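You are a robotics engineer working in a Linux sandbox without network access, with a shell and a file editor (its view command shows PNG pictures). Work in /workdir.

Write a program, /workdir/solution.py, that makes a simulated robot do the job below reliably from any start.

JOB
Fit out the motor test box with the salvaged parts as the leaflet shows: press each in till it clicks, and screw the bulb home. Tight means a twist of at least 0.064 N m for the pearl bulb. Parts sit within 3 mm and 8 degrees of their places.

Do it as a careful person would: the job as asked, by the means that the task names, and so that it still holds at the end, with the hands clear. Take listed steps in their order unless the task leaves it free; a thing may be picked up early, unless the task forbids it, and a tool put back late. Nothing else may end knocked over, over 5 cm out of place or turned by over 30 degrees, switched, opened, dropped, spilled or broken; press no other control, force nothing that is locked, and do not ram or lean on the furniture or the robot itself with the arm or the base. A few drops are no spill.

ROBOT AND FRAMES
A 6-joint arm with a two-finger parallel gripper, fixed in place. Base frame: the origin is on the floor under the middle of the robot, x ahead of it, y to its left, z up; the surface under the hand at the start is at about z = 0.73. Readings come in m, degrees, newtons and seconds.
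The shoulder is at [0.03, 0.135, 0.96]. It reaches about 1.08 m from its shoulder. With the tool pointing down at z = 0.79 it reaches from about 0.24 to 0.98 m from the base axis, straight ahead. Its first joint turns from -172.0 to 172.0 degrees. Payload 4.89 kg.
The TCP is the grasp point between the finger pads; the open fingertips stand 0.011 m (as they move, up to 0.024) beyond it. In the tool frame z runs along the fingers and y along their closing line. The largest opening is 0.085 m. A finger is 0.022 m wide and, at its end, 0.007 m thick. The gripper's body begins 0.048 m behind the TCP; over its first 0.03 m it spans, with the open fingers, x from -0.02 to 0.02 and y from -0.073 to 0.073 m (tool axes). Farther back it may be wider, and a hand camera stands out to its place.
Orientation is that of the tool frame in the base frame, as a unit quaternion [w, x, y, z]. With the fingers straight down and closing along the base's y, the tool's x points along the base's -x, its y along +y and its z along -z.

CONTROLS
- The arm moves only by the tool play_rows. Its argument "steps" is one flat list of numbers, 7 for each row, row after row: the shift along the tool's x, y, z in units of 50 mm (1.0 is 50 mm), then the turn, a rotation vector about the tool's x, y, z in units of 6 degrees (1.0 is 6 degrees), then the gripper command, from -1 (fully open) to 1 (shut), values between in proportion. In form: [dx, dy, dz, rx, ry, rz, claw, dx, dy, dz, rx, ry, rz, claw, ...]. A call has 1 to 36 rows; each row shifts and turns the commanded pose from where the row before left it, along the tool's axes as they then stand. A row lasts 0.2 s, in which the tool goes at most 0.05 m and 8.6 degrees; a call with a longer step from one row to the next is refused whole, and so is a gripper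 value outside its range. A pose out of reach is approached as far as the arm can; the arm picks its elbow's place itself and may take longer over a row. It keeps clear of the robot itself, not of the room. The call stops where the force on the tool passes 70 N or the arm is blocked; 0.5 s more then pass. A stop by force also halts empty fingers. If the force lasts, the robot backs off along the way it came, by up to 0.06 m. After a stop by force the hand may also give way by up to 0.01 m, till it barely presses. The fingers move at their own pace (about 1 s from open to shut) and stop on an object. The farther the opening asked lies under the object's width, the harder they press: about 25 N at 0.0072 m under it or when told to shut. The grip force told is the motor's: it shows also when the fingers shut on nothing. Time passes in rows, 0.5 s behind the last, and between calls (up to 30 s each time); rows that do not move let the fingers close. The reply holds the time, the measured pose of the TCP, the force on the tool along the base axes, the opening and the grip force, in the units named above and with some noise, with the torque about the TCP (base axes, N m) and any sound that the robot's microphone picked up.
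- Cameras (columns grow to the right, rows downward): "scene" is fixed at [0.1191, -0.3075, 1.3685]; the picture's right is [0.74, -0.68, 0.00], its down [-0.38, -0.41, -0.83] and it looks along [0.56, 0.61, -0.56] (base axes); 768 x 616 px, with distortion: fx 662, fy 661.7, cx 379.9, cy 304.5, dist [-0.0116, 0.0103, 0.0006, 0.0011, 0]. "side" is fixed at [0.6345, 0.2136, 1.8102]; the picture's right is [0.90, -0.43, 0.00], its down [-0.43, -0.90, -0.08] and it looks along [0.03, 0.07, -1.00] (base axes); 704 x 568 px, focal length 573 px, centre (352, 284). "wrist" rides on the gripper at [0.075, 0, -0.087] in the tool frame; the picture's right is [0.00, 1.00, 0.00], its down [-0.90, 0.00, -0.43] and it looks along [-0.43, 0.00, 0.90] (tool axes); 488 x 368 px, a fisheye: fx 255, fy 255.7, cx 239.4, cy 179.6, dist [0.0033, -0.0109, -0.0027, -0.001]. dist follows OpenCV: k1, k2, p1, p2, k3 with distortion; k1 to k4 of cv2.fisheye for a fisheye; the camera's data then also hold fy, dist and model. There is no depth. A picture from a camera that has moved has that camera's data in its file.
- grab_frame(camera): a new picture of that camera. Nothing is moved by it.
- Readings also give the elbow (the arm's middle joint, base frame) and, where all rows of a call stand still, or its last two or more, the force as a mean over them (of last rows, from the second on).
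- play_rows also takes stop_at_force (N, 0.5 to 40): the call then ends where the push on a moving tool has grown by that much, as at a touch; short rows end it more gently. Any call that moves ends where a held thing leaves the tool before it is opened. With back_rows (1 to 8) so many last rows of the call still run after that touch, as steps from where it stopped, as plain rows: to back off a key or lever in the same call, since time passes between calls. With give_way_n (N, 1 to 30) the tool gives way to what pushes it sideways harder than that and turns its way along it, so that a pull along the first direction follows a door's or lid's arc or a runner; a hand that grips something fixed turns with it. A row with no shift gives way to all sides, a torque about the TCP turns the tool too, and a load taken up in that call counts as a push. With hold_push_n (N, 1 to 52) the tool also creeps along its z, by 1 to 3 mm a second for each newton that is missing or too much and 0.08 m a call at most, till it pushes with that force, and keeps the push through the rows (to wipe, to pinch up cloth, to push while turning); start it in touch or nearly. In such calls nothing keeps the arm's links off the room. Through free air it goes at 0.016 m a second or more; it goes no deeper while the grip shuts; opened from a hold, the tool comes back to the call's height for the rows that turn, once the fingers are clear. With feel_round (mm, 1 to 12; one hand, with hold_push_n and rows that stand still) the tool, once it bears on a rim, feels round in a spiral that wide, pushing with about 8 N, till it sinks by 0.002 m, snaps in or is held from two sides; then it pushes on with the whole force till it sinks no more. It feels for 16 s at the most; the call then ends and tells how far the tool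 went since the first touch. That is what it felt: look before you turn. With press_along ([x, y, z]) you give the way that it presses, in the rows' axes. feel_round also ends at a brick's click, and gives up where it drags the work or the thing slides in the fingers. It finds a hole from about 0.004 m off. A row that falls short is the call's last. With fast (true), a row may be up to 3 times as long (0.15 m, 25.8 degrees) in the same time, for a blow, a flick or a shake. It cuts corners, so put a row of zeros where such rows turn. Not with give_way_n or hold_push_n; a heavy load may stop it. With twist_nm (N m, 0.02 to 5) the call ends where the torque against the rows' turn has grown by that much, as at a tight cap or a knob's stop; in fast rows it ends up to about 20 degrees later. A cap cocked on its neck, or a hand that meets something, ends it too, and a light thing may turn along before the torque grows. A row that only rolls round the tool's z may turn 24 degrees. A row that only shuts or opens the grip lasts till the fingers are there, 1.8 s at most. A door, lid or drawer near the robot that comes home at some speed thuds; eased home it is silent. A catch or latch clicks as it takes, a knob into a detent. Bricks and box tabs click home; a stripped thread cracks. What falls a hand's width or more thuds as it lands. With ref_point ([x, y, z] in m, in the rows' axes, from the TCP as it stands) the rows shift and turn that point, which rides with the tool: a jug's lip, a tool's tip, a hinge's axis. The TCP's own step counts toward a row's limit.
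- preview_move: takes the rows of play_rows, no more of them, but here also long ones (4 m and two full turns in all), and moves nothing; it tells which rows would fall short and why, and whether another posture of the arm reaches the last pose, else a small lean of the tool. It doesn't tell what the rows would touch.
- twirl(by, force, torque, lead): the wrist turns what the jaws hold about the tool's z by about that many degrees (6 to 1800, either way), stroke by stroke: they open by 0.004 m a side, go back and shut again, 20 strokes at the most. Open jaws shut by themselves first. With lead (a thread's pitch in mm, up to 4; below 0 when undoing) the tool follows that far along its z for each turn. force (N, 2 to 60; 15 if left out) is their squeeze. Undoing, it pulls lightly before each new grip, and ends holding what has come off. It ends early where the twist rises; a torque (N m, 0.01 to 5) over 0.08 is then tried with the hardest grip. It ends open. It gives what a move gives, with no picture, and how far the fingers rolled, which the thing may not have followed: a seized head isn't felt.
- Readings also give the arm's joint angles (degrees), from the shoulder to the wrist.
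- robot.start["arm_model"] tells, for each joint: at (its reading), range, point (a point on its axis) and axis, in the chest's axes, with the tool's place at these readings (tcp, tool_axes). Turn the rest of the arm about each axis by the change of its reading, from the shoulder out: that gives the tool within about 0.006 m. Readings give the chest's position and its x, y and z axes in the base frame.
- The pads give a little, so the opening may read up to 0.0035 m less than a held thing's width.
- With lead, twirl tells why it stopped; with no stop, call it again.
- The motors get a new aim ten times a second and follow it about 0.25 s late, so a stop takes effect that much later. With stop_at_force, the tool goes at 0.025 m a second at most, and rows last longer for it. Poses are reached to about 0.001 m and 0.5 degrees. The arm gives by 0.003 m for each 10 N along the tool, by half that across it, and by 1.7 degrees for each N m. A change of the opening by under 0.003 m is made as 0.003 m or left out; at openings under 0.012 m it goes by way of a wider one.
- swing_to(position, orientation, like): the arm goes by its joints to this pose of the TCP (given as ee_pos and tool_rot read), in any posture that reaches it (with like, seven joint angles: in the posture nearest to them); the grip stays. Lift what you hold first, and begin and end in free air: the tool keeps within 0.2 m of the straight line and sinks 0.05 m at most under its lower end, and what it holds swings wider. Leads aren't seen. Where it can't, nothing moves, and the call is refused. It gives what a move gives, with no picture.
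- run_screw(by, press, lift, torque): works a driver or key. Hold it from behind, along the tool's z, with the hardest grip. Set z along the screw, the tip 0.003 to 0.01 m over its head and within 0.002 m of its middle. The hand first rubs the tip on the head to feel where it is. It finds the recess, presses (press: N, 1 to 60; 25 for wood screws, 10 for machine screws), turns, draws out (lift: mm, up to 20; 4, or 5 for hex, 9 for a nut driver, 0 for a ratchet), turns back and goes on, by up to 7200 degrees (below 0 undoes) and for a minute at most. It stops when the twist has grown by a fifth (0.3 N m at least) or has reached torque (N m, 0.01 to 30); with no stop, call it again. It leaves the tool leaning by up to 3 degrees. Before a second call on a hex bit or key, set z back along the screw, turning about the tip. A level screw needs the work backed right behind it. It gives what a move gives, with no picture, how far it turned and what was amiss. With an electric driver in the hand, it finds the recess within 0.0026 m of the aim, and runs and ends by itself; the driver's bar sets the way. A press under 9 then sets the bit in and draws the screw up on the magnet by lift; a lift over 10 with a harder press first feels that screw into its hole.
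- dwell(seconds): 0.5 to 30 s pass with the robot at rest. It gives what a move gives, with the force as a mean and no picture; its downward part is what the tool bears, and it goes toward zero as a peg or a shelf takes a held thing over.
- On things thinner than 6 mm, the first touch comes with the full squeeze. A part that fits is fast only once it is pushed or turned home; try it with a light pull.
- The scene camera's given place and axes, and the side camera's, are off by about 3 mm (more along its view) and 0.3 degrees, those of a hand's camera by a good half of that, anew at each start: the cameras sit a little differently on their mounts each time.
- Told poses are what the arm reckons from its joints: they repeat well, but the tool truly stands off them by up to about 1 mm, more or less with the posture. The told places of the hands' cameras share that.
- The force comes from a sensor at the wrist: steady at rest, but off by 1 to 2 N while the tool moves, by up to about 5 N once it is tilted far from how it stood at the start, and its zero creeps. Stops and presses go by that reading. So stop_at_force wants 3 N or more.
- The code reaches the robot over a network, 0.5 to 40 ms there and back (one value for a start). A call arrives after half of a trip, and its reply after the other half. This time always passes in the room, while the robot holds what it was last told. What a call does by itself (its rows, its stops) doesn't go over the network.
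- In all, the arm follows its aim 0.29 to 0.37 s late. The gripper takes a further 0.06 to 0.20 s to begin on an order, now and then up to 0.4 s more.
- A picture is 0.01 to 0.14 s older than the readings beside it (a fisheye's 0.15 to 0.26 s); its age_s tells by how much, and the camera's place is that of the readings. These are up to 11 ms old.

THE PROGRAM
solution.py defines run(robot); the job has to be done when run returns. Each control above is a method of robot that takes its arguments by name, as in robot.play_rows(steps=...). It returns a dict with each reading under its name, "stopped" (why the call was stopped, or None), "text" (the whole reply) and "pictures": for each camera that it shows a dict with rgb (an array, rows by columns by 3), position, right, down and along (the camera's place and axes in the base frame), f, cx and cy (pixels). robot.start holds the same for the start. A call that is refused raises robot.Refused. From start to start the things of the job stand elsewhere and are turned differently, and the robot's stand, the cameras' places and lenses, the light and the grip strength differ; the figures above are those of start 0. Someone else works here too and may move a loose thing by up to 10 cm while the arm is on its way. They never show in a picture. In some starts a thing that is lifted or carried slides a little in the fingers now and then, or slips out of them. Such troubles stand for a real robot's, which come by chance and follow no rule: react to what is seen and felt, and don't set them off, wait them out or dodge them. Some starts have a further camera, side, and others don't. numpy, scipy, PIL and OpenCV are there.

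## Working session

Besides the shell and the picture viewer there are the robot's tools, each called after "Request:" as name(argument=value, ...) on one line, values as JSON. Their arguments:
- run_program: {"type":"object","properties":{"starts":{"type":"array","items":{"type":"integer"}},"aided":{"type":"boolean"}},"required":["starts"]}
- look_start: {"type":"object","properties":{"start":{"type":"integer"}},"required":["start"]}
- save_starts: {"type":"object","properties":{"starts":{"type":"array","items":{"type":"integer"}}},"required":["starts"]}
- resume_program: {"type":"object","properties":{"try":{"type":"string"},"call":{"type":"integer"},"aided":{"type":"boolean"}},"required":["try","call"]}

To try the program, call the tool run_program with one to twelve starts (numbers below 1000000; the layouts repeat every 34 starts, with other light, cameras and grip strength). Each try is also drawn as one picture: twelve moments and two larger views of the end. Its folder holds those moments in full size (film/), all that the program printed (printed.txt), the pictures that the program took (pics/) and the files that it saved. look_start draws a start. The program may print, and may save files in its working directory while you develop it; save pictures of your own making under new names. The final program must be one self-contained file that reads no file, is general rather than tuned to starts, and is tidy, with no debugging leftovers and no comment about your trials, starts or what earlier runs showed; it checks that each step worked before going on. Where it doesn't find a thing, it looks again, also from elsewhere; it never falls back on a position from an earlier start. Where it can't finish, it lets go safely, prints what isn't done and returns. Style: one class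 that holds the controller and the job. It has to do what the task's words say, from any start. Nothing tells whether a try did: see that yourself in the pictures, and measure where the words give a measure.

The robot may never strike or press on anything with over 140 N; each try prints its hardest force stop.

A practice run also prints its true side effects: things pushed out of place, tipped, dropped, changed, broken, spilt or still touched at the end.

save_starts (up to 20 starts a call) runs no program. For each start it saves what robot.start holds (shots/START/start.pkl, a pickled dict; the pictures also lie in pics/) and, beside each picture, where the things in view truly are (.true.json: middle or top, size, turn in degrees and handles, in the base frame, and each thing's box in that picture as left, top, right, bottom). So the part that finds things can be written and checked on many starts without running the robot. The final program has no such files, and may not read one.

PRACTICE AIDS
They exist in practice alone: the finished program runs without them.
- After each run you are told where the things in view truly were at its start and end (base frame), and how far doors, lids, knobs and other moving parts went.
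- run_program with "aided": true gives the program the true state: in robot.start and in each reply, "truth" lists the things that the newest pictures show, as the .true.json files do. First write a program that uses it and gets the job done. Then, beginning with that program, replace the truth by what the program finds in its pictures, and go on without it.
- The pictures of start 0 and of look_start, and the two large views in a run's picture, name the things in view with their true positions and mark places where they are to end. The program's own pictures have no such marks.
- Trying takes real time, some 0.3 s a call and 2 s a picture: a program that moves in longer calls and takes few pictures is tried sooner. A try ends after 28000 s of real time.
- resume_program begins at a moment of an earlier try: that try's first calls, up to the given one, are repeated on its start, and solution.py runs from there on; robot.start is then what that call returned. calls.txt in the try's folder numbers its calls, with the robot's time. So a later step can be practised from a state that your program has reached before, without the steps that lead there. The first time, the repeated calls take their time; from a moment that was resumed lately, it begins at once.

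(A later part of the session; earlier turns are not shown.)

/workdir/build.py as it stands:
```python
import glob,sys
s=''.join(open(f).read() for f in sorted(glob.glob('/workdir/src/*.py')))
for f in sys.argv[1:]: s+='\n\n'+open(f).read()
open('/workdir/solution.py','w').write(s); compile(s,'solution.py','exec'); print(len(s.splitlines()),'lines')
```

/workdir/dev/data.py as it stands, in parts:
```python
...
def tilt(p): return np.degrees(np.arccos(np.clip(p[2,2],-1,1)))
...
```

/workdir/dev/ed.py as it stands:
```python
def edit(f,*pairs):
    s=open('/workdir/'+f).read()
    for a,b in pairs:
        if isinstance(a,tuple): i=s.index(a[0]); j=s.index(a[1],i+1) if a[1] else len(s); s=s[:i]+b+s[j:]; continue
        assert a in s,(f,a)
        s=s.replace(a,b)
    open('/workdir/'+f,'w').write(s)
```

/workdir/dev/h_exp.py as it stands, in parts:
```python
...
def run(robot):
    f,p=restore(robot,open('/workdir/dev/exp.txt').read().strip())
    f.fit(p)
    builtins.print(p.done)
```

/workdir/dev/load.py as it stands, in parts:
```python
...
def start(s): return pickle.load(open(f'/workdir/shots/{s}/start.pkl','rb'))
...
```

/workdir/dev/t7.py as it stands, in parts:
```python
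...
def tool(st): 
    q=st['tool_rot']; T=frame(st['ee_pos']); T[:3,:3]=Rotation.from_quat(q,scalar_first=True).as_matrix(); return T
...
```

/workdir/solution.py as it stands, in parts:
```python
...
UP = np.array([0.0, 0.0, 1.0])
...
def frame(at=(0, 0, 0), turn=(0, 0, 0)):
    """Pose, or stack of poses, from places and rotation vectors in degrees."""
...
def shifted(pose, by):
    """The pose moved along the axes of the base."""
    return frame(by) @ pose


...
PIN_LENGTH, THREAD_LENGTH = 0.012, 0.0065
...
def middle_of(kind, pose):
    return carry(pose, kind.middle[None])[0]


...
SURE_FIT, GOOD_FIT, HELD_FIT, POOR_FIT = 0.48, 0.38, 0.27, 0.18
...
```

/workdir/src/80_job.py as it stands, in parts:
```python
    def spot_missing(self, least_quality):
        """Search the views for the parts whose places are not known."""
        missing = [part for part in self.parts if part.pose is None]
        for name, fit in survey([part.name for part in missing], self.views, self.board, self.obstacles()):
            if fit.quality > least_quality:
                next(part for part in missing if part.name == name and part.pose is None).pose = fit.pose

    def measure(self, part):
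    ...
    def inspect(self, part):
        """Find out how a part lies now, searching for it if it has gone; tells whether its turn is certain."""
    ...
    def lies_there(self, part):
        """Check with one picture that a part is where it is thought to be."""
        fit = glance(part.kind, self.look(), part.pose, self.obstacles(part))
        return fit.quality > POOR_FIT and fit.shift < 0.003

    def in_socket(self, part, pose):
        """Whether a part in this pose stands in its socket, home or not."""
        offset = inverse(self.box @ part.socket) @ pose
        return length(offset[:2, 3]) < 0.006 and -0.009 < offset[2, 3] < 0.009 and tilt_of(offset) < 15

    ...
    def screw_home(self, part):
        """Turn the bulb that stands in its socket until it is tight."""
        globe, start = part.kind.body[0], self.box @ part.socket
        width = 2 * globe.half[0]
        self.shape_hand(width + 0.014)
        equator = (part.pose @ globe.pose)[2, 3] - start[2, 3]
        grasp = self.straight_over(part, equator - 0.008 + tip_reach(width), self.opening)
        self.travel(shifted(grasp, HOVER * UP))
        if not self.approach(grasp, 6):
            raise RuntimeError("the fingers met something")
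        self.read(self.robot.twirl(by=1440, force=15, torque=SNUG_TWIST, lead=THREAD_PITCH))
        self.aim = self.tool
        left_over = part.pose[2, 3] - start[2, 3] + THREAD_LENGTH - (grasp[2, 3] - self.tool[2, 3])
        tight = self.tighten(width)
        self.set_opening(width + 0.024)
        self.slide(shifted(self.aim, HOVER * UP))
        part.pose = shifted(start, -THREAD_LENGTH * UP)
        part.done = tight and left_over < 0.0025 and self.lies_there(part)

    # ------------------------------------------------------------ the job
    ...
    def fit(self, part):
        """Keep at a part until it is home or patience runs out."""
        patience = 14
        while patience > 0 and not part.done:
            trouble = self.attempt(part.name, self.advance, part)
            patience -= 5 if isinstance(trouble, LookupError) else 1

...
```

```bash
cd /workdir && export OMP_NUM_THREADS=1 OPENBLAS_NUM_THREADS=1 && cat > /tmp/e1.py <<'E'
import sys; sys.path.insert(0,'/workdir/dev')
from ed import edit
edit('src/80_job.py',
('''            pose = fit.pose
            if fit.quality > SURE_FIT''','''            upright = frame(middle_of(kind, fit.pose) - kind.middle)
            if kind.screws and self.in_socket(part, upright):  # The socket hides the neck that shows a bulb's tilt.
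                fit.pose = upright
            pose = fit.pose
            if fit.quality > SURE_FIT'''),
('''        left_over = part.pose[2, 3] - start[2, 3] + THREAD_LENGTH - (grasp[2, 3] - self.tool[2, 3])
''',''),
('''        part.pose = shifted(start, -THREAD_LENGTH * UP)
        part.done = tight and left_over < 0.0025 and self.lies_there(part)
''','''        part.pose = home = shifted(start, -THREAD_LENGTH * UP)
        self.inspect(part)
        part.done = tight and self.in_socket(part, part.pose) and part.pose[2, 3] < home[2, 3] + 0.002
'''),
('''"""Turn the bulb that stands in its socket until it is tight."""''','''"""Turn the bulb that stands in its socket until it is tight, and look whether it has gone right down."""'''))
E
python3 /tmp/e1.py; python3 build.py; awk 'length>120' solution.py; grep -n "screw_home\|def measure" dev/h_log.py
```

```text
1932 lines
58:for _n in('press_home','screw_home','put_aside','clear_way','nudge'): _wrap(_n,before=lambda f,*a,_n=_n:_log('  '+_n))
```

Request:
run_program(starts=[145,146,147,148,149,150,151,152,153,154,155,156])

```text
start 145: the program ran to its end; ended at 1028 s after 509 calls; force stops 0; side effects: none; picture: runs/046_start145/film.png
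truly, at the start (base frame, m): porcelain fuse middle [0.662, 0.214, 0.755], turned -159.0 degrees; porcelain fuse middle [0.445, 0.681, 0.743], turned -155.0 degrees; porcelain fuse middle [0.57, 0.057, 0.752], turned 9.0 degrees; black relay middle [0.61, 0.635, 0.764], turned -90.0 degrees; blue relay middle [0.718, 0.059, 0.742], turned -92.0 degrees; grey capacitor middle [0.6, 0.756, 0.764], turned 122.0 degrees; yellow capacitor middle [0.75, 0.212, 0.77], turned 72.0 degrees; green pilot light middle [0.467, 0.561, 0.765], turned -90.0 degrees; red jumper link middle [0.771, 0.7, 0.746], turned -114.0 degrees; red jumper link middle [0.417, 0.225, 0.736], turned -52.0 degrees; pearl bulb middle [0.7, 0.635, 0.778], turned -90.0 degrees; motor test box middle [0.62, 0.42, 0.773], turned -90.0 degrees; fittings board middle [0.61, 0.42, 0.745], turned -90.0 degrees
truly, at the end (base frame, m): porcelain fuse middle [0.616, 0.486, 0.8], turned 90.0 degrees; porcelain fuse middle [0.616, 0.43, 0.8], turned -90.0 degrees; porcelain fuse middle [0.616, 0.542, 0.8], turned 90.0 degrees; black relay middle [0.616, 0.365, 0.799], turned -90.0 degrees; blue relay middle [0.616, 0.298, 0.798], turned -90.0 degrees; grey capacitor middle [0.683, 0.44, 0.813], turned 90.0 degrees; yellow capacitor middle [0.682, 0.365, 0.807], turned -90.0 degrees; green pilot light middle [0.683, 0.298, 0.802], turned -90.0 degrees; red jumper link middle [0.553, 0.332, 0.797], turned 90.0 degrees; red jumper link middle [0.552, 0.514, 0.797], turned 89.0 degrees; pearl bulb middle [0.682, 0.525, 0.82], turned -90.0 degrees; motor test box middle [0.621, 0.42, 0.773], turned -90.0 degrees; fittings board middle [0.61, 0.42, 0.745], turned -90.0 degrees; leaflet middle [0.882, 0.404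, 0.863], turned -90.0 degrees
jumper link: it slipped out of the fingers
jumper link: the fingers met something
jumper link: the fingers met something
blue relay: there is no free way
All parts are home and the bulb is tight.

start 146: the program ran to its end; ended at 962 s after 435 calls; force stops 0; side effects: none; picture: runs/046_start146/film.png
truly, at the start (base frame, m): porcelain fuse middle [0.614, 0.094, 0.753], turned 48.0 degrees; porcelain fuse middle [0.543, 0.48, 0.752], turned -2.0 degrees; porcelain fuse middle [0.843, 0.068, 0.752], turned 97.0 degrees; black relay middle [0.66, 0.535, 0.764], turned -90.0 degrees; blue relay middle [0.691, 0.034, 0.761], turned -30.0 degrees; grey capacitor middle [0.815, 0.619, 0.764], turned 45.0 degrees; yellow capacitor middle [0.711, 0.1, 0.759], turned -151.0 degrees; green pilot light middle [0.557, 0.708, 0.742], turned 129.0 degrees; red jumper link middle [0.665, 0.638, 0.76], turned 167.0 degrees; red jumper link middle [0.491, 0.173, 0.748], turned 82.0 degrees; pearl bulb middle [0.75, 0.535, 0.778], turned -90.0 degrees
truly, at the end (base frame, m): porcelain fuse middle [0.665, 0.33, 0.8], turned -90.0 degrees; porcelain fuse middle [0.665, 0.386, 0.799], turned 90.0 degrees; porcelain fuse middle [0.665, 0.442, 0.799], turned 90.0 degrees; black relay middle [0.665, 0.265, 0.799], turned -90.0 degrees; blue relay middle [0.665, 0.198, 0.798], turned -90.0 degrees; grey capacitor middle [0.732, 0.34, 0.813], turned -89.0 degrees; yellow capacitor middle [0.732, 0.265, 0.807], turned -89.0 degrees; green pilot light middle [0.732, 0.198, 0.802], turned 90.0 degrees; red jumper link middle [0.602, 0.414, 0.797], turned 90.0 degrees; red jumper link middle [0.602, 0.232, 0.797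], turned -90.0 degrees; pearl bulb middle [0.732, 0.425, 0.82], turned -90.0 degrees; motor test box middle [0.67, 0.32, 0.773], turned -90.0 degrees; fittings board middle [0.66, 0.32, 0.745], turned -90.0 degrees; leaflet middle [0.921, 0.312, 0.863], turned -90.0 degrees
All parts are home and the bulb is tight.

start 147: the program ran to its end; ended at 877 s after 420 calls; force stops 0; side effects: none; picture: runs/046_start147/film.png
truly, at the start (base frame, m): porcelain fuse middle [0.61, 0.155, 0.764], turned -90.0 degrees; porcelain fuse middle [0.541, 0.622, 0.752], turned 85.0 degrees; porcelain fuse middle [0.804, 0.079, 0.752], turned 79.0 degrees; black relay middle [0.61, 0.586, 0.764], turned 124.0 degrees; blue relay middle [0.669, 0.06, 0.762], turned -18.0 degrees; grey capacitor middle [0.761, 0.619, 0.757], turned -87.0 degrees; yellow capacitor middle [0.738, 0.15, 0.77], turned -15.0 degrees; green pilot light middle [0.355, 0.334, 0.742], turned -85.0 degrees; red jumper link middle [0.61, 0.625, 0.748], turned 18.0 degrees; red jumper link middle [0.485, 0.412, 0.76], turned 32.0 degrees; pearl bulb middle [0.7, 0.585, 0.778], turned -90.0 degrees
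truly, at the end (base frame, m): porcelain fuse middle [0.616, 0.436, 0.799], turned -90.0 degrees; porcelain fuse middle [0.616, 0.38, 0.8], turned -90.0 degrees; porcelain fuse middle [0.615, 0.492, 0.799], turned 90.0 degrees; black relay middle [0.615, 0.315, 0.799], turned -90.0 degrees; blue relay middle [0.615, 0.248, 0.798], turned -90.0 degrees; grey capacitor middle [0.682, 0.39, 0.813], turned -90.0 degrees; yellow capacitor middle [0.682, 0.315, 0.807], turned 88.0 degrees; green pilot light middle [0.682, 0.248, 0.802], turned -90.0 degrees; red jumper link middle [0.552, 0.282, 0.797], turned 91.0 degrees; red jumper link middle [0.552, 0.464, 0.797], turned -90.0 degrees; pearl bulb middle [0.682, 0.475, 0.82], turned -90.0 degrees; motor test box middle [0.62, 0.37, 0.773], turned -90.0 degrees; fittings board middle [0.61, 0.37, 0.745], turned -90.0 degrees; leaflet middle [0.888, 0.424, 0.863], turned -90.0 degrees
All parts are home and the bulb is tight.

start 148: the program ran to its end; ended at 1455 s after 708 calls; force stops 0; side effects: none; picture: runs/046_start148/film.png
truly, at the start (base frame, m): porcelain fuse middle [0.66, 0.155, 0.764], turned -90.0 degrees; porcelain fuse middle [0.509, 0.489, 0.751], turned 14.0 degrees; porcelain fuse middle [0.774, -0.04, 0.74], turned 39.0 degrees; black relay middle [0.66, 0.585, 0.764], turned -90.0 degrees; blue relay middle [0.63, 0.062, 0.761], turned -130.0 degrees; grey capacitor middle [0.707, 0.684, 0.759], turned -55.0 degrees; yellow capacitor middle [0.723, 0.145, 0.77], turned 59.0 degrees; green pilot light middle [0.489, 0.607, 0.753], turned 169.0 degrees; red jumper link middle [0.625, 0.639, 0.76], turned -72.0 degrees; red jumper link middle [0.473, 0.11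, 0.736], turned 102.0 degrees; pearl bulb middle [0.75, 0.585, 0.778], turned -90.0 degrees
truly, at the end (base frame, m): porcelain fuse middle [0.667, 0.437, 0.799], turned -90.0 degrees; porcelain fuse middle [0.666, 0.381, 0.799], turned 90.0 degrees; porcelain fuse middle [0.666, 0.493, 0.799], turned 90.0 degrees; black relay middle [0.667, 0.316, 0.799], turned -90.0 degrees; blue relay middle [0.667, 0.249, 0.798], turned -90.0 degrees; grey capacitor middle [0.733, 0.391, 0.813], turned 89.0 degrees; yellow capacitor middle [0.734, 0.316, 0.807], turned -90.0 degrees; green pilot light middle [0.734, 0.249, 0.802], turned 90.0 degrees; red jumper link middle [0.604, 0.283, 0.797], turned -90.0 degrees; red jumper link middle [0.603, 0.465, 0.797], turned -89.0 degrees; pearl bulb middle [0.733, 0.476, 0.82], turned -90.0 degrees; motor test box middle [0.671, 0.371, 0.773], turned -90.0 degrees; fittings board middle [0.66, 0.37, 0.745], turned -90.0 degrees; leaflet middle [0.918, 0.369, 0.863], turned -90.0 degrees
fuse: it slipped out of the fingers
fuse: it slipped out of the fingers
yellow capacitor: it did not go into its socket
yellow capacitor: it did not go into its socket
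yellow capacitor: it did not go into its socket
All parts are home and the bulb is tight.

start 149: the program ran to its end; ended at 979 s after 457 calls; force stops 0; side effects: none; picture: runs/046_start149/film.png
truly, at the start (base frame, m): porcelain fuse middle [0.739, 0.188, 0.752], turned -138.0 degrees; porcelain fuse middle [0.564, 0.582, 0.752], turned -27.0 degrees; porcelain fuse middle [0.828, 0.028, 0.74], turned -12.0 degrees; black relay middle [0.61, 0.585, 0.764], turned -90.0 degrees; blue relay middle [0.616, 0.11, 0.761], turned 98.0 degrees; grey capacitor middle [0.72, 0.706, 0.764], turned 156.0 degrees; yellow capacitor middle [0.75, 0.34, 0.77], turned 51.0 degrees; green pilot light middle [0.492, 0.453, 0.765], turned 151.0 degrees; red jumper link middle [0.579, 0.681, 0.76], turned 60.0 degrees; red jumper link middle [0.404, 0.312, 0.736], turned -141.0 degrees; pearl bulb middle [0.7, 0.585, 0.778], turned -90.0 degrees
truly, at the end (base frame, m): porcelain fuse middle [0.616, 0.38, 0.8], turned 90.0 degrees; porcelain fuse middle [0.616, 0.436, 0.8], turned 90.0 degrees; porcelain fuse middle [0.615, 0.492, 0.8], turned -90.0 degrees; black relay middle [0.615, 0.315, 0.799], turned -90.0 degrees; blue relay middle [0.615, 0.248, 0.798], turned -90.0 degrees; grey capacitor middle [0.682, 0.39, 0.813], turned -89.0 degrees; yellow capacitor middle [0.682, 0.315, 0.807], turned -90.0 degrees; green pilot light middle [0.682, 0.248, 0.802], turned -90.0 degrees; red jumper link middle [0.552, 0.282, 0.797], turned -90.0 degrees; red jumper link middle [0.552, 0.464, 0.797], turned -90.0 degrees; pearl bulb middle [0.682, 0.475, 0.82], turned -90.0 degrees; motor test box middle [0.62, 0.37, 0.773], turned -90.0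 degrees; fittings board middle [0.61, 0.37, 0.745], turned -90.0 degrees; leaflet middle [0.88, 0.37, 0.863], turned -90.0 degrees
All parts are home and the bulb is tight.

start 150: the program ran to its end; ended at 848 s after 420 calls; force stops 0; side effects: none; picture: runs/046_start150/film.png
truly, at the start (base frame, m): porcelain fuse middle [0.821, 0.217, 0.743], turned 0.0 degrees; porcelain fuse middle [0.499, 0.615, 0.75], turned -64.0 degrees; porcelain fuse middle [0.649, 0.092, 0.764], turned -126.0 degrees; black relay middle [0.607, 0.569, 0.756], turned 174.0 degrees; blue relay middle [0.712, -0.062, 0.742], turned 99.0 degrees; grey capacitor middle [0.772, 0.707, 0.764], turned 178.0 degrees; yellow capacitor middle [0.71, 0.165, 0.759], turned -85.0 degrees; green pilot light middle [0.539, 0.503, 0.765], turned 6.0 degrees; red jumper link middle [0.708, 0.647, 0.76], turned -114.0 degrees; red jumper link middle [0.505, 0.102, 0.748], turned -123.0 degrees; pearl bulb middle [0.787, 0.595, 0.778], turned -58.0 degrees; motor test box middle [0.67, 0.37, 0.773], turned -90.0 degrees
truly, at the end (base frame, m): porcelain fuse middle [0.665, 0.492, 0.8], turned 90.0 degrees; porcelain fuse middle [0.666, 0.38, 0.799], turned -90.0 degrees; porcelain fuse middle [0.665, 0.436, 0.799], turned 90.0 degrees; black relay middle [0.665, 0.316, 0.799], turned -90.0 degrees; blue relay middle [0.666, 0.248, 0.798], turned -89.0 degrees; grey capacitor middle [0.732, 0.39, 0.813], turned 91.0 degrees; yellow capacitor middle [0.733, 0.315, 0.807], turned 90.0 degrees; green pilot light middle [0.732, 0.248, 0.802], turned -90.0 degrees; red jumper link middle [0.602, 0.464, 0.797], turned 90.0 degrees; red jumper link middle [0.602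, 0.282, 0.797], turned 90.0 degrees; pearl bulb middle [0.732, 0.475, 0.82], turned -108.0 degrees; motor test box middle [0.67, 0.37, 0.773], turned -90.0 degrees; fittings board middle [0.66, 0.37, 0.745], turned -90.0 degrees; leaflet middle [0.931, 0.37, 0.863], turned -90.0 degrees
All parts are home and the bulb is tight.

start 151: the program ran to its end; ended at 1027 s after 486 calls; force stops 0; side effects: none; picture: runs/046_start151/film.png
truly, at the start (base frame, m): porcelain fuse middle [0.659, 0.046, 0.752], turned -57.0 degrees; porcelain fuse middle [0.449, 0.543, 0.743], turned -178.0 degrees; porcelain fuse middle [0.726, 0.01, 0.755], turned 59.0 degrees; black relay middle [0.577, 0.458, 0.761], turned -121.0 degrees; blue relay middle [0.634, -0.051, 0.761], turned -126.0 degrees; grey capacitor middle [0.768, 0.515, 0.764], turned 101.0 degrees; yellow capacitor middle [0.737, 0.057, 0.77], turned -53.0 degrees; green pilot light middle [0.476, 0.352, 0.765], turned 106.0 degrees; red jumper link middle [0.648, 0.568, 0.76], turned -26.0 degrees; red jumper link middle [0.44, 0.126, 0.748], turned -100.0 degrees; pearl bulb middle [0.7, 0.485, 0.778], turned -90.0 degrees; motor test box middle [0.62, 0.27, 0.773], turned -90.0 degrees; fittings board middle [0.61, 0.27, 0.745], turned -90.0 degrees
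truly, at the end (base frame, m): porcelain fuse middle [0.616, 0.336, 0.8], turned 90.0 degrees; porcelain fuse middle [0.616, 0.392, 0.8], turned 90.0 degrees; porcelain fuse middle [0.616, 0.28, 0.799], turned 90.0 degrees; black relay middle [0.616, 0.215, 0.799], turned -90.0 degrees; blue relay middle [0.616, 0.148, 0.798], turned -89.0 degrees; grey capacitor middle [0.683, 0.291, 0.813], turned -88.0 degrees; yellow capacitor middle [0.683, 0.216, 0.807], turned 90.0 degrees; green pilot light middle [0.683, 0.148, 0.802], turned -90.0 degrees; red jumper link middle [0.553, 0.364, 0.797], turned -90.0 degrees; red jumper link middle [0.553, 0.182, 0.797], turned -90.0 degrees; pearl bulb middle [0.683, 0.375, 0.82], turned -90.0 degrees; motor test box middle [0.621, 0.27, 0.773], turned -90.0 degrees; fittings board middle [0.61, 0.27, 0.745], turned -90.0 degrees; leaflet middle [0.88, 0.232, 0.863], turned -92.0 degrees
black relay: it slipped out of the fingers
yellow capacitor: it slipped out of the fingers
All parts are home and the bulb is tight.

start 152: the program ran to its end; ended at 852 s after 400 calls; force stops 0; side effects: none; picture: runs/046_start152/film.png
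truly, at the start (base frame, m): porcelain fuse middle [0.563, -0.217, 0.752], turned 98.0 degrees; porcelain fuse middle [0.568, 0.264, 0.755], turned -26.0 degrees; porcelain fuse middle [0.787, -0.349, 0.752], turned -128.0 degrees; black relay middle [0.61, 0.185, 0.764], turned -90.0 degrees; blue relay middle [0.644, -0.364, 0.749], turned -22.0 degrees; grey capacitor middle [0.759, 0.306, 0.764], turned -50.0 degrees; yellow capacitor middle [0.668, -0.245, 0.77], turned 77.0 degrees; green pilot light middle [0.482, 0.26, 0.765], turned -5.0 degrees; red jumper link middle [0.685, 0.358, 0.736], turned -26.0 degrees; red jumper link middle [0.523, -0.3, 0.76], turned 145.0 degrees; pearl bulb middle [0.7, 0.185, 0.778], turned -90.0 degrees; motor test box middle [0.62, -0.03, 0.773], turned -90.0 degrees
truly, at the end (base frame, m): porcelain fuse middle [0.615, 0.036, 0.799], turned 90.0 degrees; porcelain fuse middle [0.615, -0.02, 0.799], turned 90.0 degrees; porcelain fuse middle [0.615, 0.092, 0.799], turned -90.0 degrees; black relay middle [0.615, -0.085, 0.799], turned -90.0 degrees; blue relay middle [0.616, -0.152, 0.798], turned -90.0 degrees; grey capacitor middle [0.683, -0.01, 0.813], turned -90.0 degrees; yellow capacitor middle [0.682, -0.085, 0.807], turned -92.0 degrees; green pilot light middle [0.683, -0.152, 0.802], turned -90.0 degrees; red jumper link middle [0.552, 0.064, 0.797], turned -90.0 degrees; red jumper link middle [0.553, -0.118, 0.797], turned 90.0 degrees; pearl bulb middle [0.682, 0.075, 0.82], turned -90.0 degrees; motor test box middle [0.62, -0.03, 0.773], turned -90.0 degrees; fittings board middle [0.61, -0.03, 0.745], turned -90.0 degrees; leaflet middle [0.871, -0.013, 0.863], turned -91.0 degrees
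All parts are home and the bulb is tight.

start 153: the program ran to its end; ended at 1084 s after 510 calls; force stops 0; side effects: none; picture: runs/046_start153/film.png
truly, at the start (base frame, m): porcelain fuse middle [0.757, 0.215, 0.75], turned 4.0 degrees; porcelain fuse middle [0.397, 0.703, 0.74], turned -27.0 degrees; porcelain fuse middle [0.766, 0.108, 0.75], turned -171.0 degrees; black relay middle [0.639, 0.645, 0.763], turned -161.0 degrees; blue relay middle [0.584, 0.024, 0.742], turned 24.0 degrees; grey capacitor middle [0.562, 0.672, 0.759], turned -35.0 degrees; yellow capacitor middle [0.684, 0.235, 0.765], turned -164.0 degrees; green pilot light middle [0.455, 0.602, 0.753], turned 41.0 degrees; red jumper link middle [0.761, 0.755, 0.748], turned 59.0 degrees; red jumper link middle [0.486, 0.262, 0.76], turned -143.0 degrees; pearl bulb middle [0.7, 0.635, 0.778], turned -90.0 degrees; motor test box middle [0.62, 0.42, 0.773], turned -90.0 degrees; fittings board middle [0.61, 0.42, 0.745], turned -90.0 degrees
truly, at the end (base frame, m): porcelain fuse middle [0.616, 0.43, 0.799], turned -90.0 degrees; porcelain fuse middle [0.616, 0.542, 0.799], turned 90.0 degrees; porcelain fuse middle [0.616, 0.486, 0.799], turned 90.0 degrees; black relay middle [0.616, 0.365, 0.799], turned -90.0 degrees; blue relay middle [0.616, 0.298, 0.798], turned -90.0 degrees; grey capacitor middle [0.683, 0.44, 0.813], turned 91.0 degrees; yellow capacitor middle [0.683, 0.365, 0.807], turned 90.0 degrees; green pilot light middle [0.683, 0.299, 0.802], turned -90.0 degrees; red jumper link middle [0.553, 0.332, 0.797], turned -90.0 degrees; red jumper link middle [0.552, 0.514, 0.797], turned 90.0 degrees; pearl bulb middle [0.682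, 0.525, 0.82], turned -90.0 degrees; motor test box middle [0.62, 0.42, 0.773], turned -90.0 degrees; fittings board middle [0.61, 0.42, 0.745], turned -90.0 degrees; leaflet middle [0.88, 0.42, 0.863], turned -90.0 degrees
fuse: it slipped out of the fingers
grey capacitor: it did not go into its socket
All parts are home and the bulb is tight.

start 154: the program ran to its end; ended at 806 s after 380 calls; force stops 0; side effects: none; picture: runs/046_start154/film.png
truly, at the start (base frame, m): porcelain fuse middle [0.61, 0.155, 0.764], turned -90.0 degrees; porcelain fuse middle [0.449, 0.566, 0.741], turned 12.0 degrees; porcelain fuse middle [0.748, 0.102, 0.752], turned -115.0 degrees; black relay middle [0.61, 0.585, 0.764], turned -90.0 degrees; blue relay middle [0.608, 0.114, 0.754], turned 135.0 degrees; grey capacitor middle [0.57, 0.708, 0.764], turned 58.0 degrees; yellow capacitor middle [0.749, 0.171, 0.77], turned -69.0 degrees; green pilot light middle [0.472, 0.507, 0.765], turned -9.0 degrees; red jumper link middle [0.764, 0.678, 0.748], turned 93.0 degrees; red jumper link middle [0.416, 0.173, 0.736], turned -153.0 degrees; pearl bulb middle [0.7, 0.585, 0.778], turned -90.0 degrees; motor test box middle [0.62, 0.37, 0.773], turned -90.0 degrees; fittings board middle [0.61, 0.37, 0.745], turned -90.0 degrees
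truly, at the end (base frame, m): porcelain fuse middle [0.615, 0.437, 0.799], turned -90.0 degrees; porcelain fuse middle [0.615, 0.381, 0.799], turned 90.0 degrees; porcelain fuse middle [0.615, 0.493, 0.799], turned 90.0 degrees; black relay middle [0.615, 0.316, 0.799], turned -89.0 degrees; blue relay middle [0.615, 0.249, 0.798], turned -90.0 degrees; grey capacitor middle [0.682, 0.391, 0.813], turned -90.0 degrees; yellow capacitor middle [0.682, 0.316, 0.807], turned 90.0 degrees; green pilot light middle [0.682, 0.249, 0.802], turned -90.0 degrees; red jumper link middle [0.552, 0.283, 0.797], turned -90.0 degrees; red jumper link middle [0.552, 0.465, 0.797], turned 90.0 degrees; pearl bulb middle [0.682, 0.476, 0.82], turned -90.0 degrees; motor test box middle [0.62, 0.371, 0.773], turned -90.0 degrees; fittings board middle [0.61, 0.37, 0.745], turned -90.0 degrees; leaflet middle [0.883, 0.368, 0.863], turned -89.0 degrees
All parts are home and the bulb is tight.

start 155: the program ran to its end; ended at 734 s after 339 calls; force stops 0; side effects: none; picture: runs/046_start155/film.png
truly, at the start (base frame, m): porcelain fuse middle [0.71, 0.105, 0.764], turned -90.0 degrees; porcelain fuse middle [0.52, 0.461, 0.752], turned -89.0 degrees; porcelain fuse middle [0.8, 0.067, 0.755], turned 131.0 degrees; black relay middle [0.71, 0.535, 0.764], turned -90.0 degrees; blue relay middle [0.668, -0.013, 0.749], turned -84.0 degrees; grey capacitor middle [0.75, 0.611, 0.776], turned 53.0 degrees; yellow capacitor middle [0.8, 0.109, 0.774], turned 0.0 degrees; green pilot light middle [0.583, 0.41, 0.765], turned 109.0 degrees; red jumper link middle [0.702, 0.658, 0.748], turned -83.0 degrees; red jumper link middle [0.591, 0.087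, 0.76], turned -40.0 degrees; pearl bulb middle [0.8, 0.535, 0.778], turned -90.0 degrees; motor test box middle [0.72, 0.32, 0.773], turned -90.0 degrees; fittings board middle [0.71, 0.32, 0.745], turned -90.0 degrees
truly, at the end (base frame, m): porcelain fuse middle [0.716, 0.386, 0.799], turned -90.0 degrees; porcelain fuse middle [0.716, 0.442, 0.799], turned 90.0 degrees; porcelain fuse middle [0.716, 0.33, 0.799], turned -90.0 degrees; black relay middle [0.716, 0.265, 0.799], turned -90.0 degrees; blue relay middle [0.716, 0.198, 0.798], turned -90.0 degrees; grey capacitor middle [0.783, 0.34, 0.813], turned 91.0 degrees; yellow capacitor middle [0.783, 0.265, 0.807], turned -90.0 degrees; green pilot light middle [0.783, 0.198, 0.802], turned 90.0 degrees; red jumper link middle [0.652, 0.414, 0.797], turned 90.0 degrees; red jumper link middle [0.653, 0.232, 0.797], turned -90.0 degrees; pearl bulb middle [0.782, 0.425, 0.82], turned -90.0 degrees; motor test box middle [0.721, 0.32, 0.773], turned -90.0 degrees; fittings board middle [0.71, 0.32, 0.745], turned -90.0 degrees; leaflet middle [0.976, 0.333, 0.863], turned -89.0 degrees
All parts are home and the bulb is tight.

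start 156: the program ran to its end; ended at 841 s after 399 calls; force stops 0; side effects: none; picture: runs/046_start156/film.png
truly, at the start (base frame, m): porcelain fuse middle [0.664, 0.169, 0.752], turned -111.0 degrees; porcelain fuse middle [0.442, 0.425, 0.74], turned 35.0 degrees; porcelain fuse middle [0.597, 0.124, 0.763], turned -170.0 degrees; black relay middle [0.61, 0.585, 0.764], turned -90.0 degrees; blue relay middle [0.623, 0.03, 0.749], turned -7.0 degrees; grey capacitor middle [0.722, 0.741, 0.747], turned -25.0 degrees; yellow capacitor middle [0.735, 0.166, 0.77], turned -4.0 degrees; green pilot light middle [0.514, 0.625, 0.765], turned 52.0 degrees; red jumper link middle [0.61, 0.66, 0.762], turned 0.0 degrees; red jumper link middle [0.44, 0.208, 0.748], turned 48.0 degrees; pearl bulb middle [0.7, 0.585, 0.778], turned -90.0 degrees
truly, at the end (base frame, m): porcelain fuse middle [0.615, 0.436, 0.799], turned -90.0 degrees; porcelain fuse middle [0.615, 0.492, 0.799], turned -90.0 degrees; porcelain fuse middle [0.615, 0.38, 0.799], turned 90.0 degrees; black relay middle [0.615, 0.315, 0.799], turned -90.0 degrees; blue relay middle [0.615, 0.248, 0.798], turned -90.0 degrees; grey capacitor middle [0.682, 0.391, 0.813], turned -90.0 degrees; yellow capacitor middle [0.682, 0.316, 0.807], turned 91.0 degrees; green pilot light middle [0.682, 0.248, 0.802], turned -90.0 degrees; red jumper link middle [0.552, 0.282, 0.797], turned -90.0 degrees; red jumper link middle [0.552, 0.464, 0.797], turned -90.0 degrees; pearl bulb middle [0.682, 0.476, 0.82], turned -90.0 degrees; motor test box middle [0.62, 0.37, 0.773], turned -90.0 degrees; fittings board middle [0.61, 0.37, 0.745], turned -90.0 degrees; leaflet middle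 [0.879, 0.355, 0.863], turned -89.0 degrees
All parts are home and the bulb is tight.
```

```bash
cd /workdir && cp solution.py solution_046.py; python3 build.py dev/h_log.py
```

```text
2012 lines
```

Request:
run_program(starts=[148,145,153,144], aided=true)

```text
start 148: the program ran to its end; ended at 966 s after 455 calls; force stops 0; side effects: none; picture: runs/047_start148/film.png
truly, at the start (base frame, m): porcelain fuse middle [0.66, 0.155, 0.764], turned -90.0 degrees; porcelain fuse middle [0.509, 0.489, 0.751], turned 14.0 degrees; porcelain fuse middle [0.774, -0.04, 0.74], turned 39.0 degrees; black relay middle [0.66, 0.585, 0.764], turned -90.0 degrees; blue relay middle [0.63, 0.062, 0.761], turned -130.0 degrees; grey capacitor middle [0.707, 0.684, 0.759], turned -55.0 degrees; yellow capacitor middle [0.723, 0.145, 0.77], turned 59.0 degrees; green pilot light middle [0.489, 0.607, 0.753], turned 169.0 degrees; red jumper link middle [0.625, 0.639, 0.76], turned -72.0 degrees; red jumper link middle [0.473, 0.11, 0.736], turned 102.0 degrees; pearl bulb middle [0.75, 0.585, 0.778], turned -90.0 degrees
truly, at the end (base frame, m): porcelain fuse middle [0.666, 0.437, 0.799], turned -90.0 degrees; porcelain fuse middle [0.666, 0.381, 0.799], turned 90.0 degrees; porcelain fuse middle [0.665, 0.493, 0.8], turned 90.0 degrees; black relay middle [0.666, 0.316, 0.799], turned -90.0 degrees; blue relay middle [0.666, 0.249, 0.798], turned -90.0 degrees; grey capacitor middle [0.732, 0.391, 0.813], turned 91.0 degrees; yellow capacitor middle [0.733, 0.316, 0.807], turned -92.0 degrees; green pilot light middle [0.733, 0.249, 0.802], turned 90.0 degrees; red jumper link middle [0.602, 0.465, 0.797], turned -90.0 degrees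; red jumper link middle [0.603, 0.283, 0.797], turned -90.0 degrees; pearl bulb middle [0.732, 0.476, 0.82], turned -82.0 degrees; motor test box middle [0.671, 0.371, 0.773], turned -90.0 degrees; fittings board middle [0.66, 0.37, 0.745], turned -90.0 degrees; leaflet middle [0.918, 0.369, 0.863], turned -90.0 degrees
All parts are home and the bulb is tight.
sim 966 real 1190 cpu 87 mem 330

start 145: the program ran to its end; ended at 1072 s after 520 calls; force stops 0; side effects: none; picture: runs/047_start145/film.png
truly, at the start (base frame, m): porcelain fuse middle [0.662, 0.214, 0.755], turned -159.0 degrees; porcelain fuse middle [0.445, 0.681, 0.743], turned -155.0 degrees; porcelain fuse middle [0.57, 0.057, 0.752], turned 9.0 degrees; black relay middle [0.61, 0.635, 0.764], turned -90.0 degrees; blue relay middle [0.718, 0.059, 0.742], turned -92.0 degrees; grey capacitor middle [0.6, 0.756, 0.764], turned 122.0 degrees; yellow capacitor middle [0.75, 0.212, 0.77], turned 72.0 degrees; green pilot light middle [0.467, 0.561, 0.765], turned -90.0 degrees; red jumper link middle [0.771, 0.7, 0.746], turned -114.0 degrees; red jumper link middle [0.417, 0.225, 0.736], turned -52.0 degrees; pearl bulb middle [0.7, 0.635, 0.778], turned -90.0 degrees; motor test box middle [0.62, 0.42, 0.773], turned -90.0 degrees; fittings board middle [0.61, 0.42, 0.745], turned -90.0 degrees
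truly, at the end (base frame, m): porcelain fuse middle [0.616, 0.486, 0.799], turned 90.0 degrees; porcelain fuse middle [0.616, 0.43, 0.799], turned -90.0 degrees; porcelain fuse middle [0.616, 0.542, 0.799], turned 90.0 degrees; black relay middle [0.616, 0.365, 0.799], turned -90.0 degrees; blue relay middle [0.616, 0.298, 0.798], turned -90.0 degrees; grey capacitor middle [0.683, 0.44, 0.813], turned 90.0 degrees; yellow capacitor middle [0.683, 0.365, 0.807], turned -89.0 degrees; green pilot light middle [0.683, 0.299, 0.802], turned 90.0 degrees; red jumper link middle [0.553, 0.332, 0.797], turned -89.0 degrees; red jumper link middle [0.552, 0.514, 0.797], turned 90.0 degrees; pearl bulb middle [0.682, 0.525, 0.82], turned -90.0 degrees; motor test box middle [0.621, 0.42, 0.773], turned -90.0 degrees; fittings board middle [0.61, 0.42, 0.745], turned -90.0 degrees; leaflet middle [0.882, 0.404, 0.863], turned -90.0 degrees
jumper link: it slipped out of the fingers
jumper link: the fingers met something
jumper link: the fingers met something
jumper link: the fingers met something
All parts are home and the bulb is tight.
sim 1072 real 1267 cpu 97 mem 336

start 153: the program ran to its end; ended at 781 s after 361 calls; force stops 0; side effects: none; picture: runs/047_start153/film.png
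truly, at the start (base frame, m): porcelain fuse middle [0.757, 0.215, 0.75], turned 4.0 degrees; porcelain fuse middle [0.397, 0.703, 0.74], turned -27.0 degrees; porcelain fuse middle [0.766, 0.108, 0.75], turned -171.0 degrees; black relay middle [0.639, 0.645, 0.763], turned -161.0 degrees; blue relay middle [0.584, 0.024, 0.742], turned 24.0 degrees; grey capacitor middle [0.562, 0.672, 0.759], turned -35.0 degrees; yellow capacitor middle [0.684, 0.235, 0.765], turned -164.0 degrees; green pilot light middle [0.455, 0.602, 0.753], turned 41.0 degrees; red jumper link middle [0.761, 0.755, 0.748], turned 59.0 degrees; red jumper link middle [0.486, 0.262, 0.76], turned -143.0 degrees; pearl bulb middle [0.7, 0.635, 0.778], turned -90.0 degrees; motor test box middle [0.62, 0.42, 0.773], turned -90.0 degrees; fittings board middle [0.61, 0.42, 0.745], turned -90.0 degrees
truly, at the end (base frame, m): porcelain fuse middle [0.615, 0.486, 0.799], turned -90.0 degrees; porcelain fuse middle [0.615, 0.542, 0.8], turned 90.0 degrees; porcelain fuse middle [0.615, 0.43, 0.799], turned 90.0 degrees; black relay middle [0.615, 0.366, 0.799], turned -90.0 degrees; blue relay middle [0.615, 0.298, 0.798], turned -90.0 degrees; grey capacitor middle [0.682, 0.44, 0.813], turned 90.0 degrees; yellow capacitor middle [0.682, 0.366, 0.807], turned 88.0 degrees; green pilot light middle [0.682, 0.299, 0.802], turned -90.0 degrees; red jumper link middle [0.552, 0.332, 0.797], turned -90.0 degrees; red jumper link middle [0.552, 0.514, 0.797], turned 90.0 degrees; pearl bulb middle [0.682, 0.526, 0.82], turned -90.0 degrees; motor test box middle [0.62, 0.42, 0.773], turned -90.0 degrees; fittings board middle [0.61, 0.42, 0.745], turned -90.0 degrees; leaflet middle [0.88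, 0.42, 0.863], turned -90.0 degrees
All parts are home and the bulb is tight.
sim 781 real 984 cpu 75 mem 329

start 144: the program ran to its end; ended at 978 s after 445 calls; force stops 0; side effects: none; picture: runs/047_start144/film.png
truly, at the start (base frame, m): porcelain fuse middle [0.61, 0.155, 0.764], turned -90.0 degrees; porcelain fuse middle [0.448, 0.567, 0.741], turned -163.0 degrees; porcelain fuse middle [0.725, 0.037, 0.75], turned 77.0 degrees; black relay middle [0.572, 0.593, 0.762], turned 114.0 degrees; blue relay middle [0.673, 0.122, 0.761], turned 35.0 degrees; grey capacitor middle [0.673, 0.726, 0.747], turned 25.0 degrees; yellow capacitor middle [0.751, 0.197, 0.77], turned -129.0 degrees; green pilot light middle [0.42, 0.627, 0.753], turned -132.0 degrees; red jumper link middle [0.595, 0.686, 0.761], turned 95.0 degrees; red jumper link middle [0.521, 0.064, 0.76], turned 113.0 degrees; pearl bulb middle [0.7, 0.585, 0.778], turned -90.0 degrees; motor test box middle [0.62, 0.37, 0.773], turned -90.0 degrees; fittings board middle [0.61, 0.37, 0.745], turned -90.0 degrees
truly, at the end (base frame, m): porcelain fuse middle [0.616, 0.436, 0.799], turned -90.0 degrees; porcelain fuse middle [0.616, 0.38, 0.799], turned -90.0 degrees; porcelain fuse middle [0.615, 0.492, 0.799], turned -90.0 degrees; black relay middle [0.616, 0.315, 0.799], turned -90.0 degrees; blue relay middle [0.616, 0.248, 0.798], turned -90.0 degrees; grey capacitor middle [0.682, 0.391, 0.814], turned -90.0 degrees; yellow capacitor middle [0.683, 0.316, 0.807], turned -90.0 degrees; green pilot light middle [0.683, 0.249, 0.802], turned 90.0 degrees; red jumper link middle [0.552, 0.464, 0.797], turned 90.0 degrees; red jumper link middle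 [0.553, 0.282, 0.797], turned 90.0 degrees; pearl bulb middle [0.682, 0.476, 0.82], turned -90.0 degrees; motor test box middle [0.621, 0.37, 0.773], turned -90.0 degrees; fittings board middle [0.61, 0.37, 0.745], turned -90.0 degrees; leaflet middle [0.88, 0.37, 0.863], turned -90.0 degrees
yellow capacitor: it did not go into its socket
All parts are home and the bulb is tight.
sim 978 real 1310 cpu 101 mem 341
```

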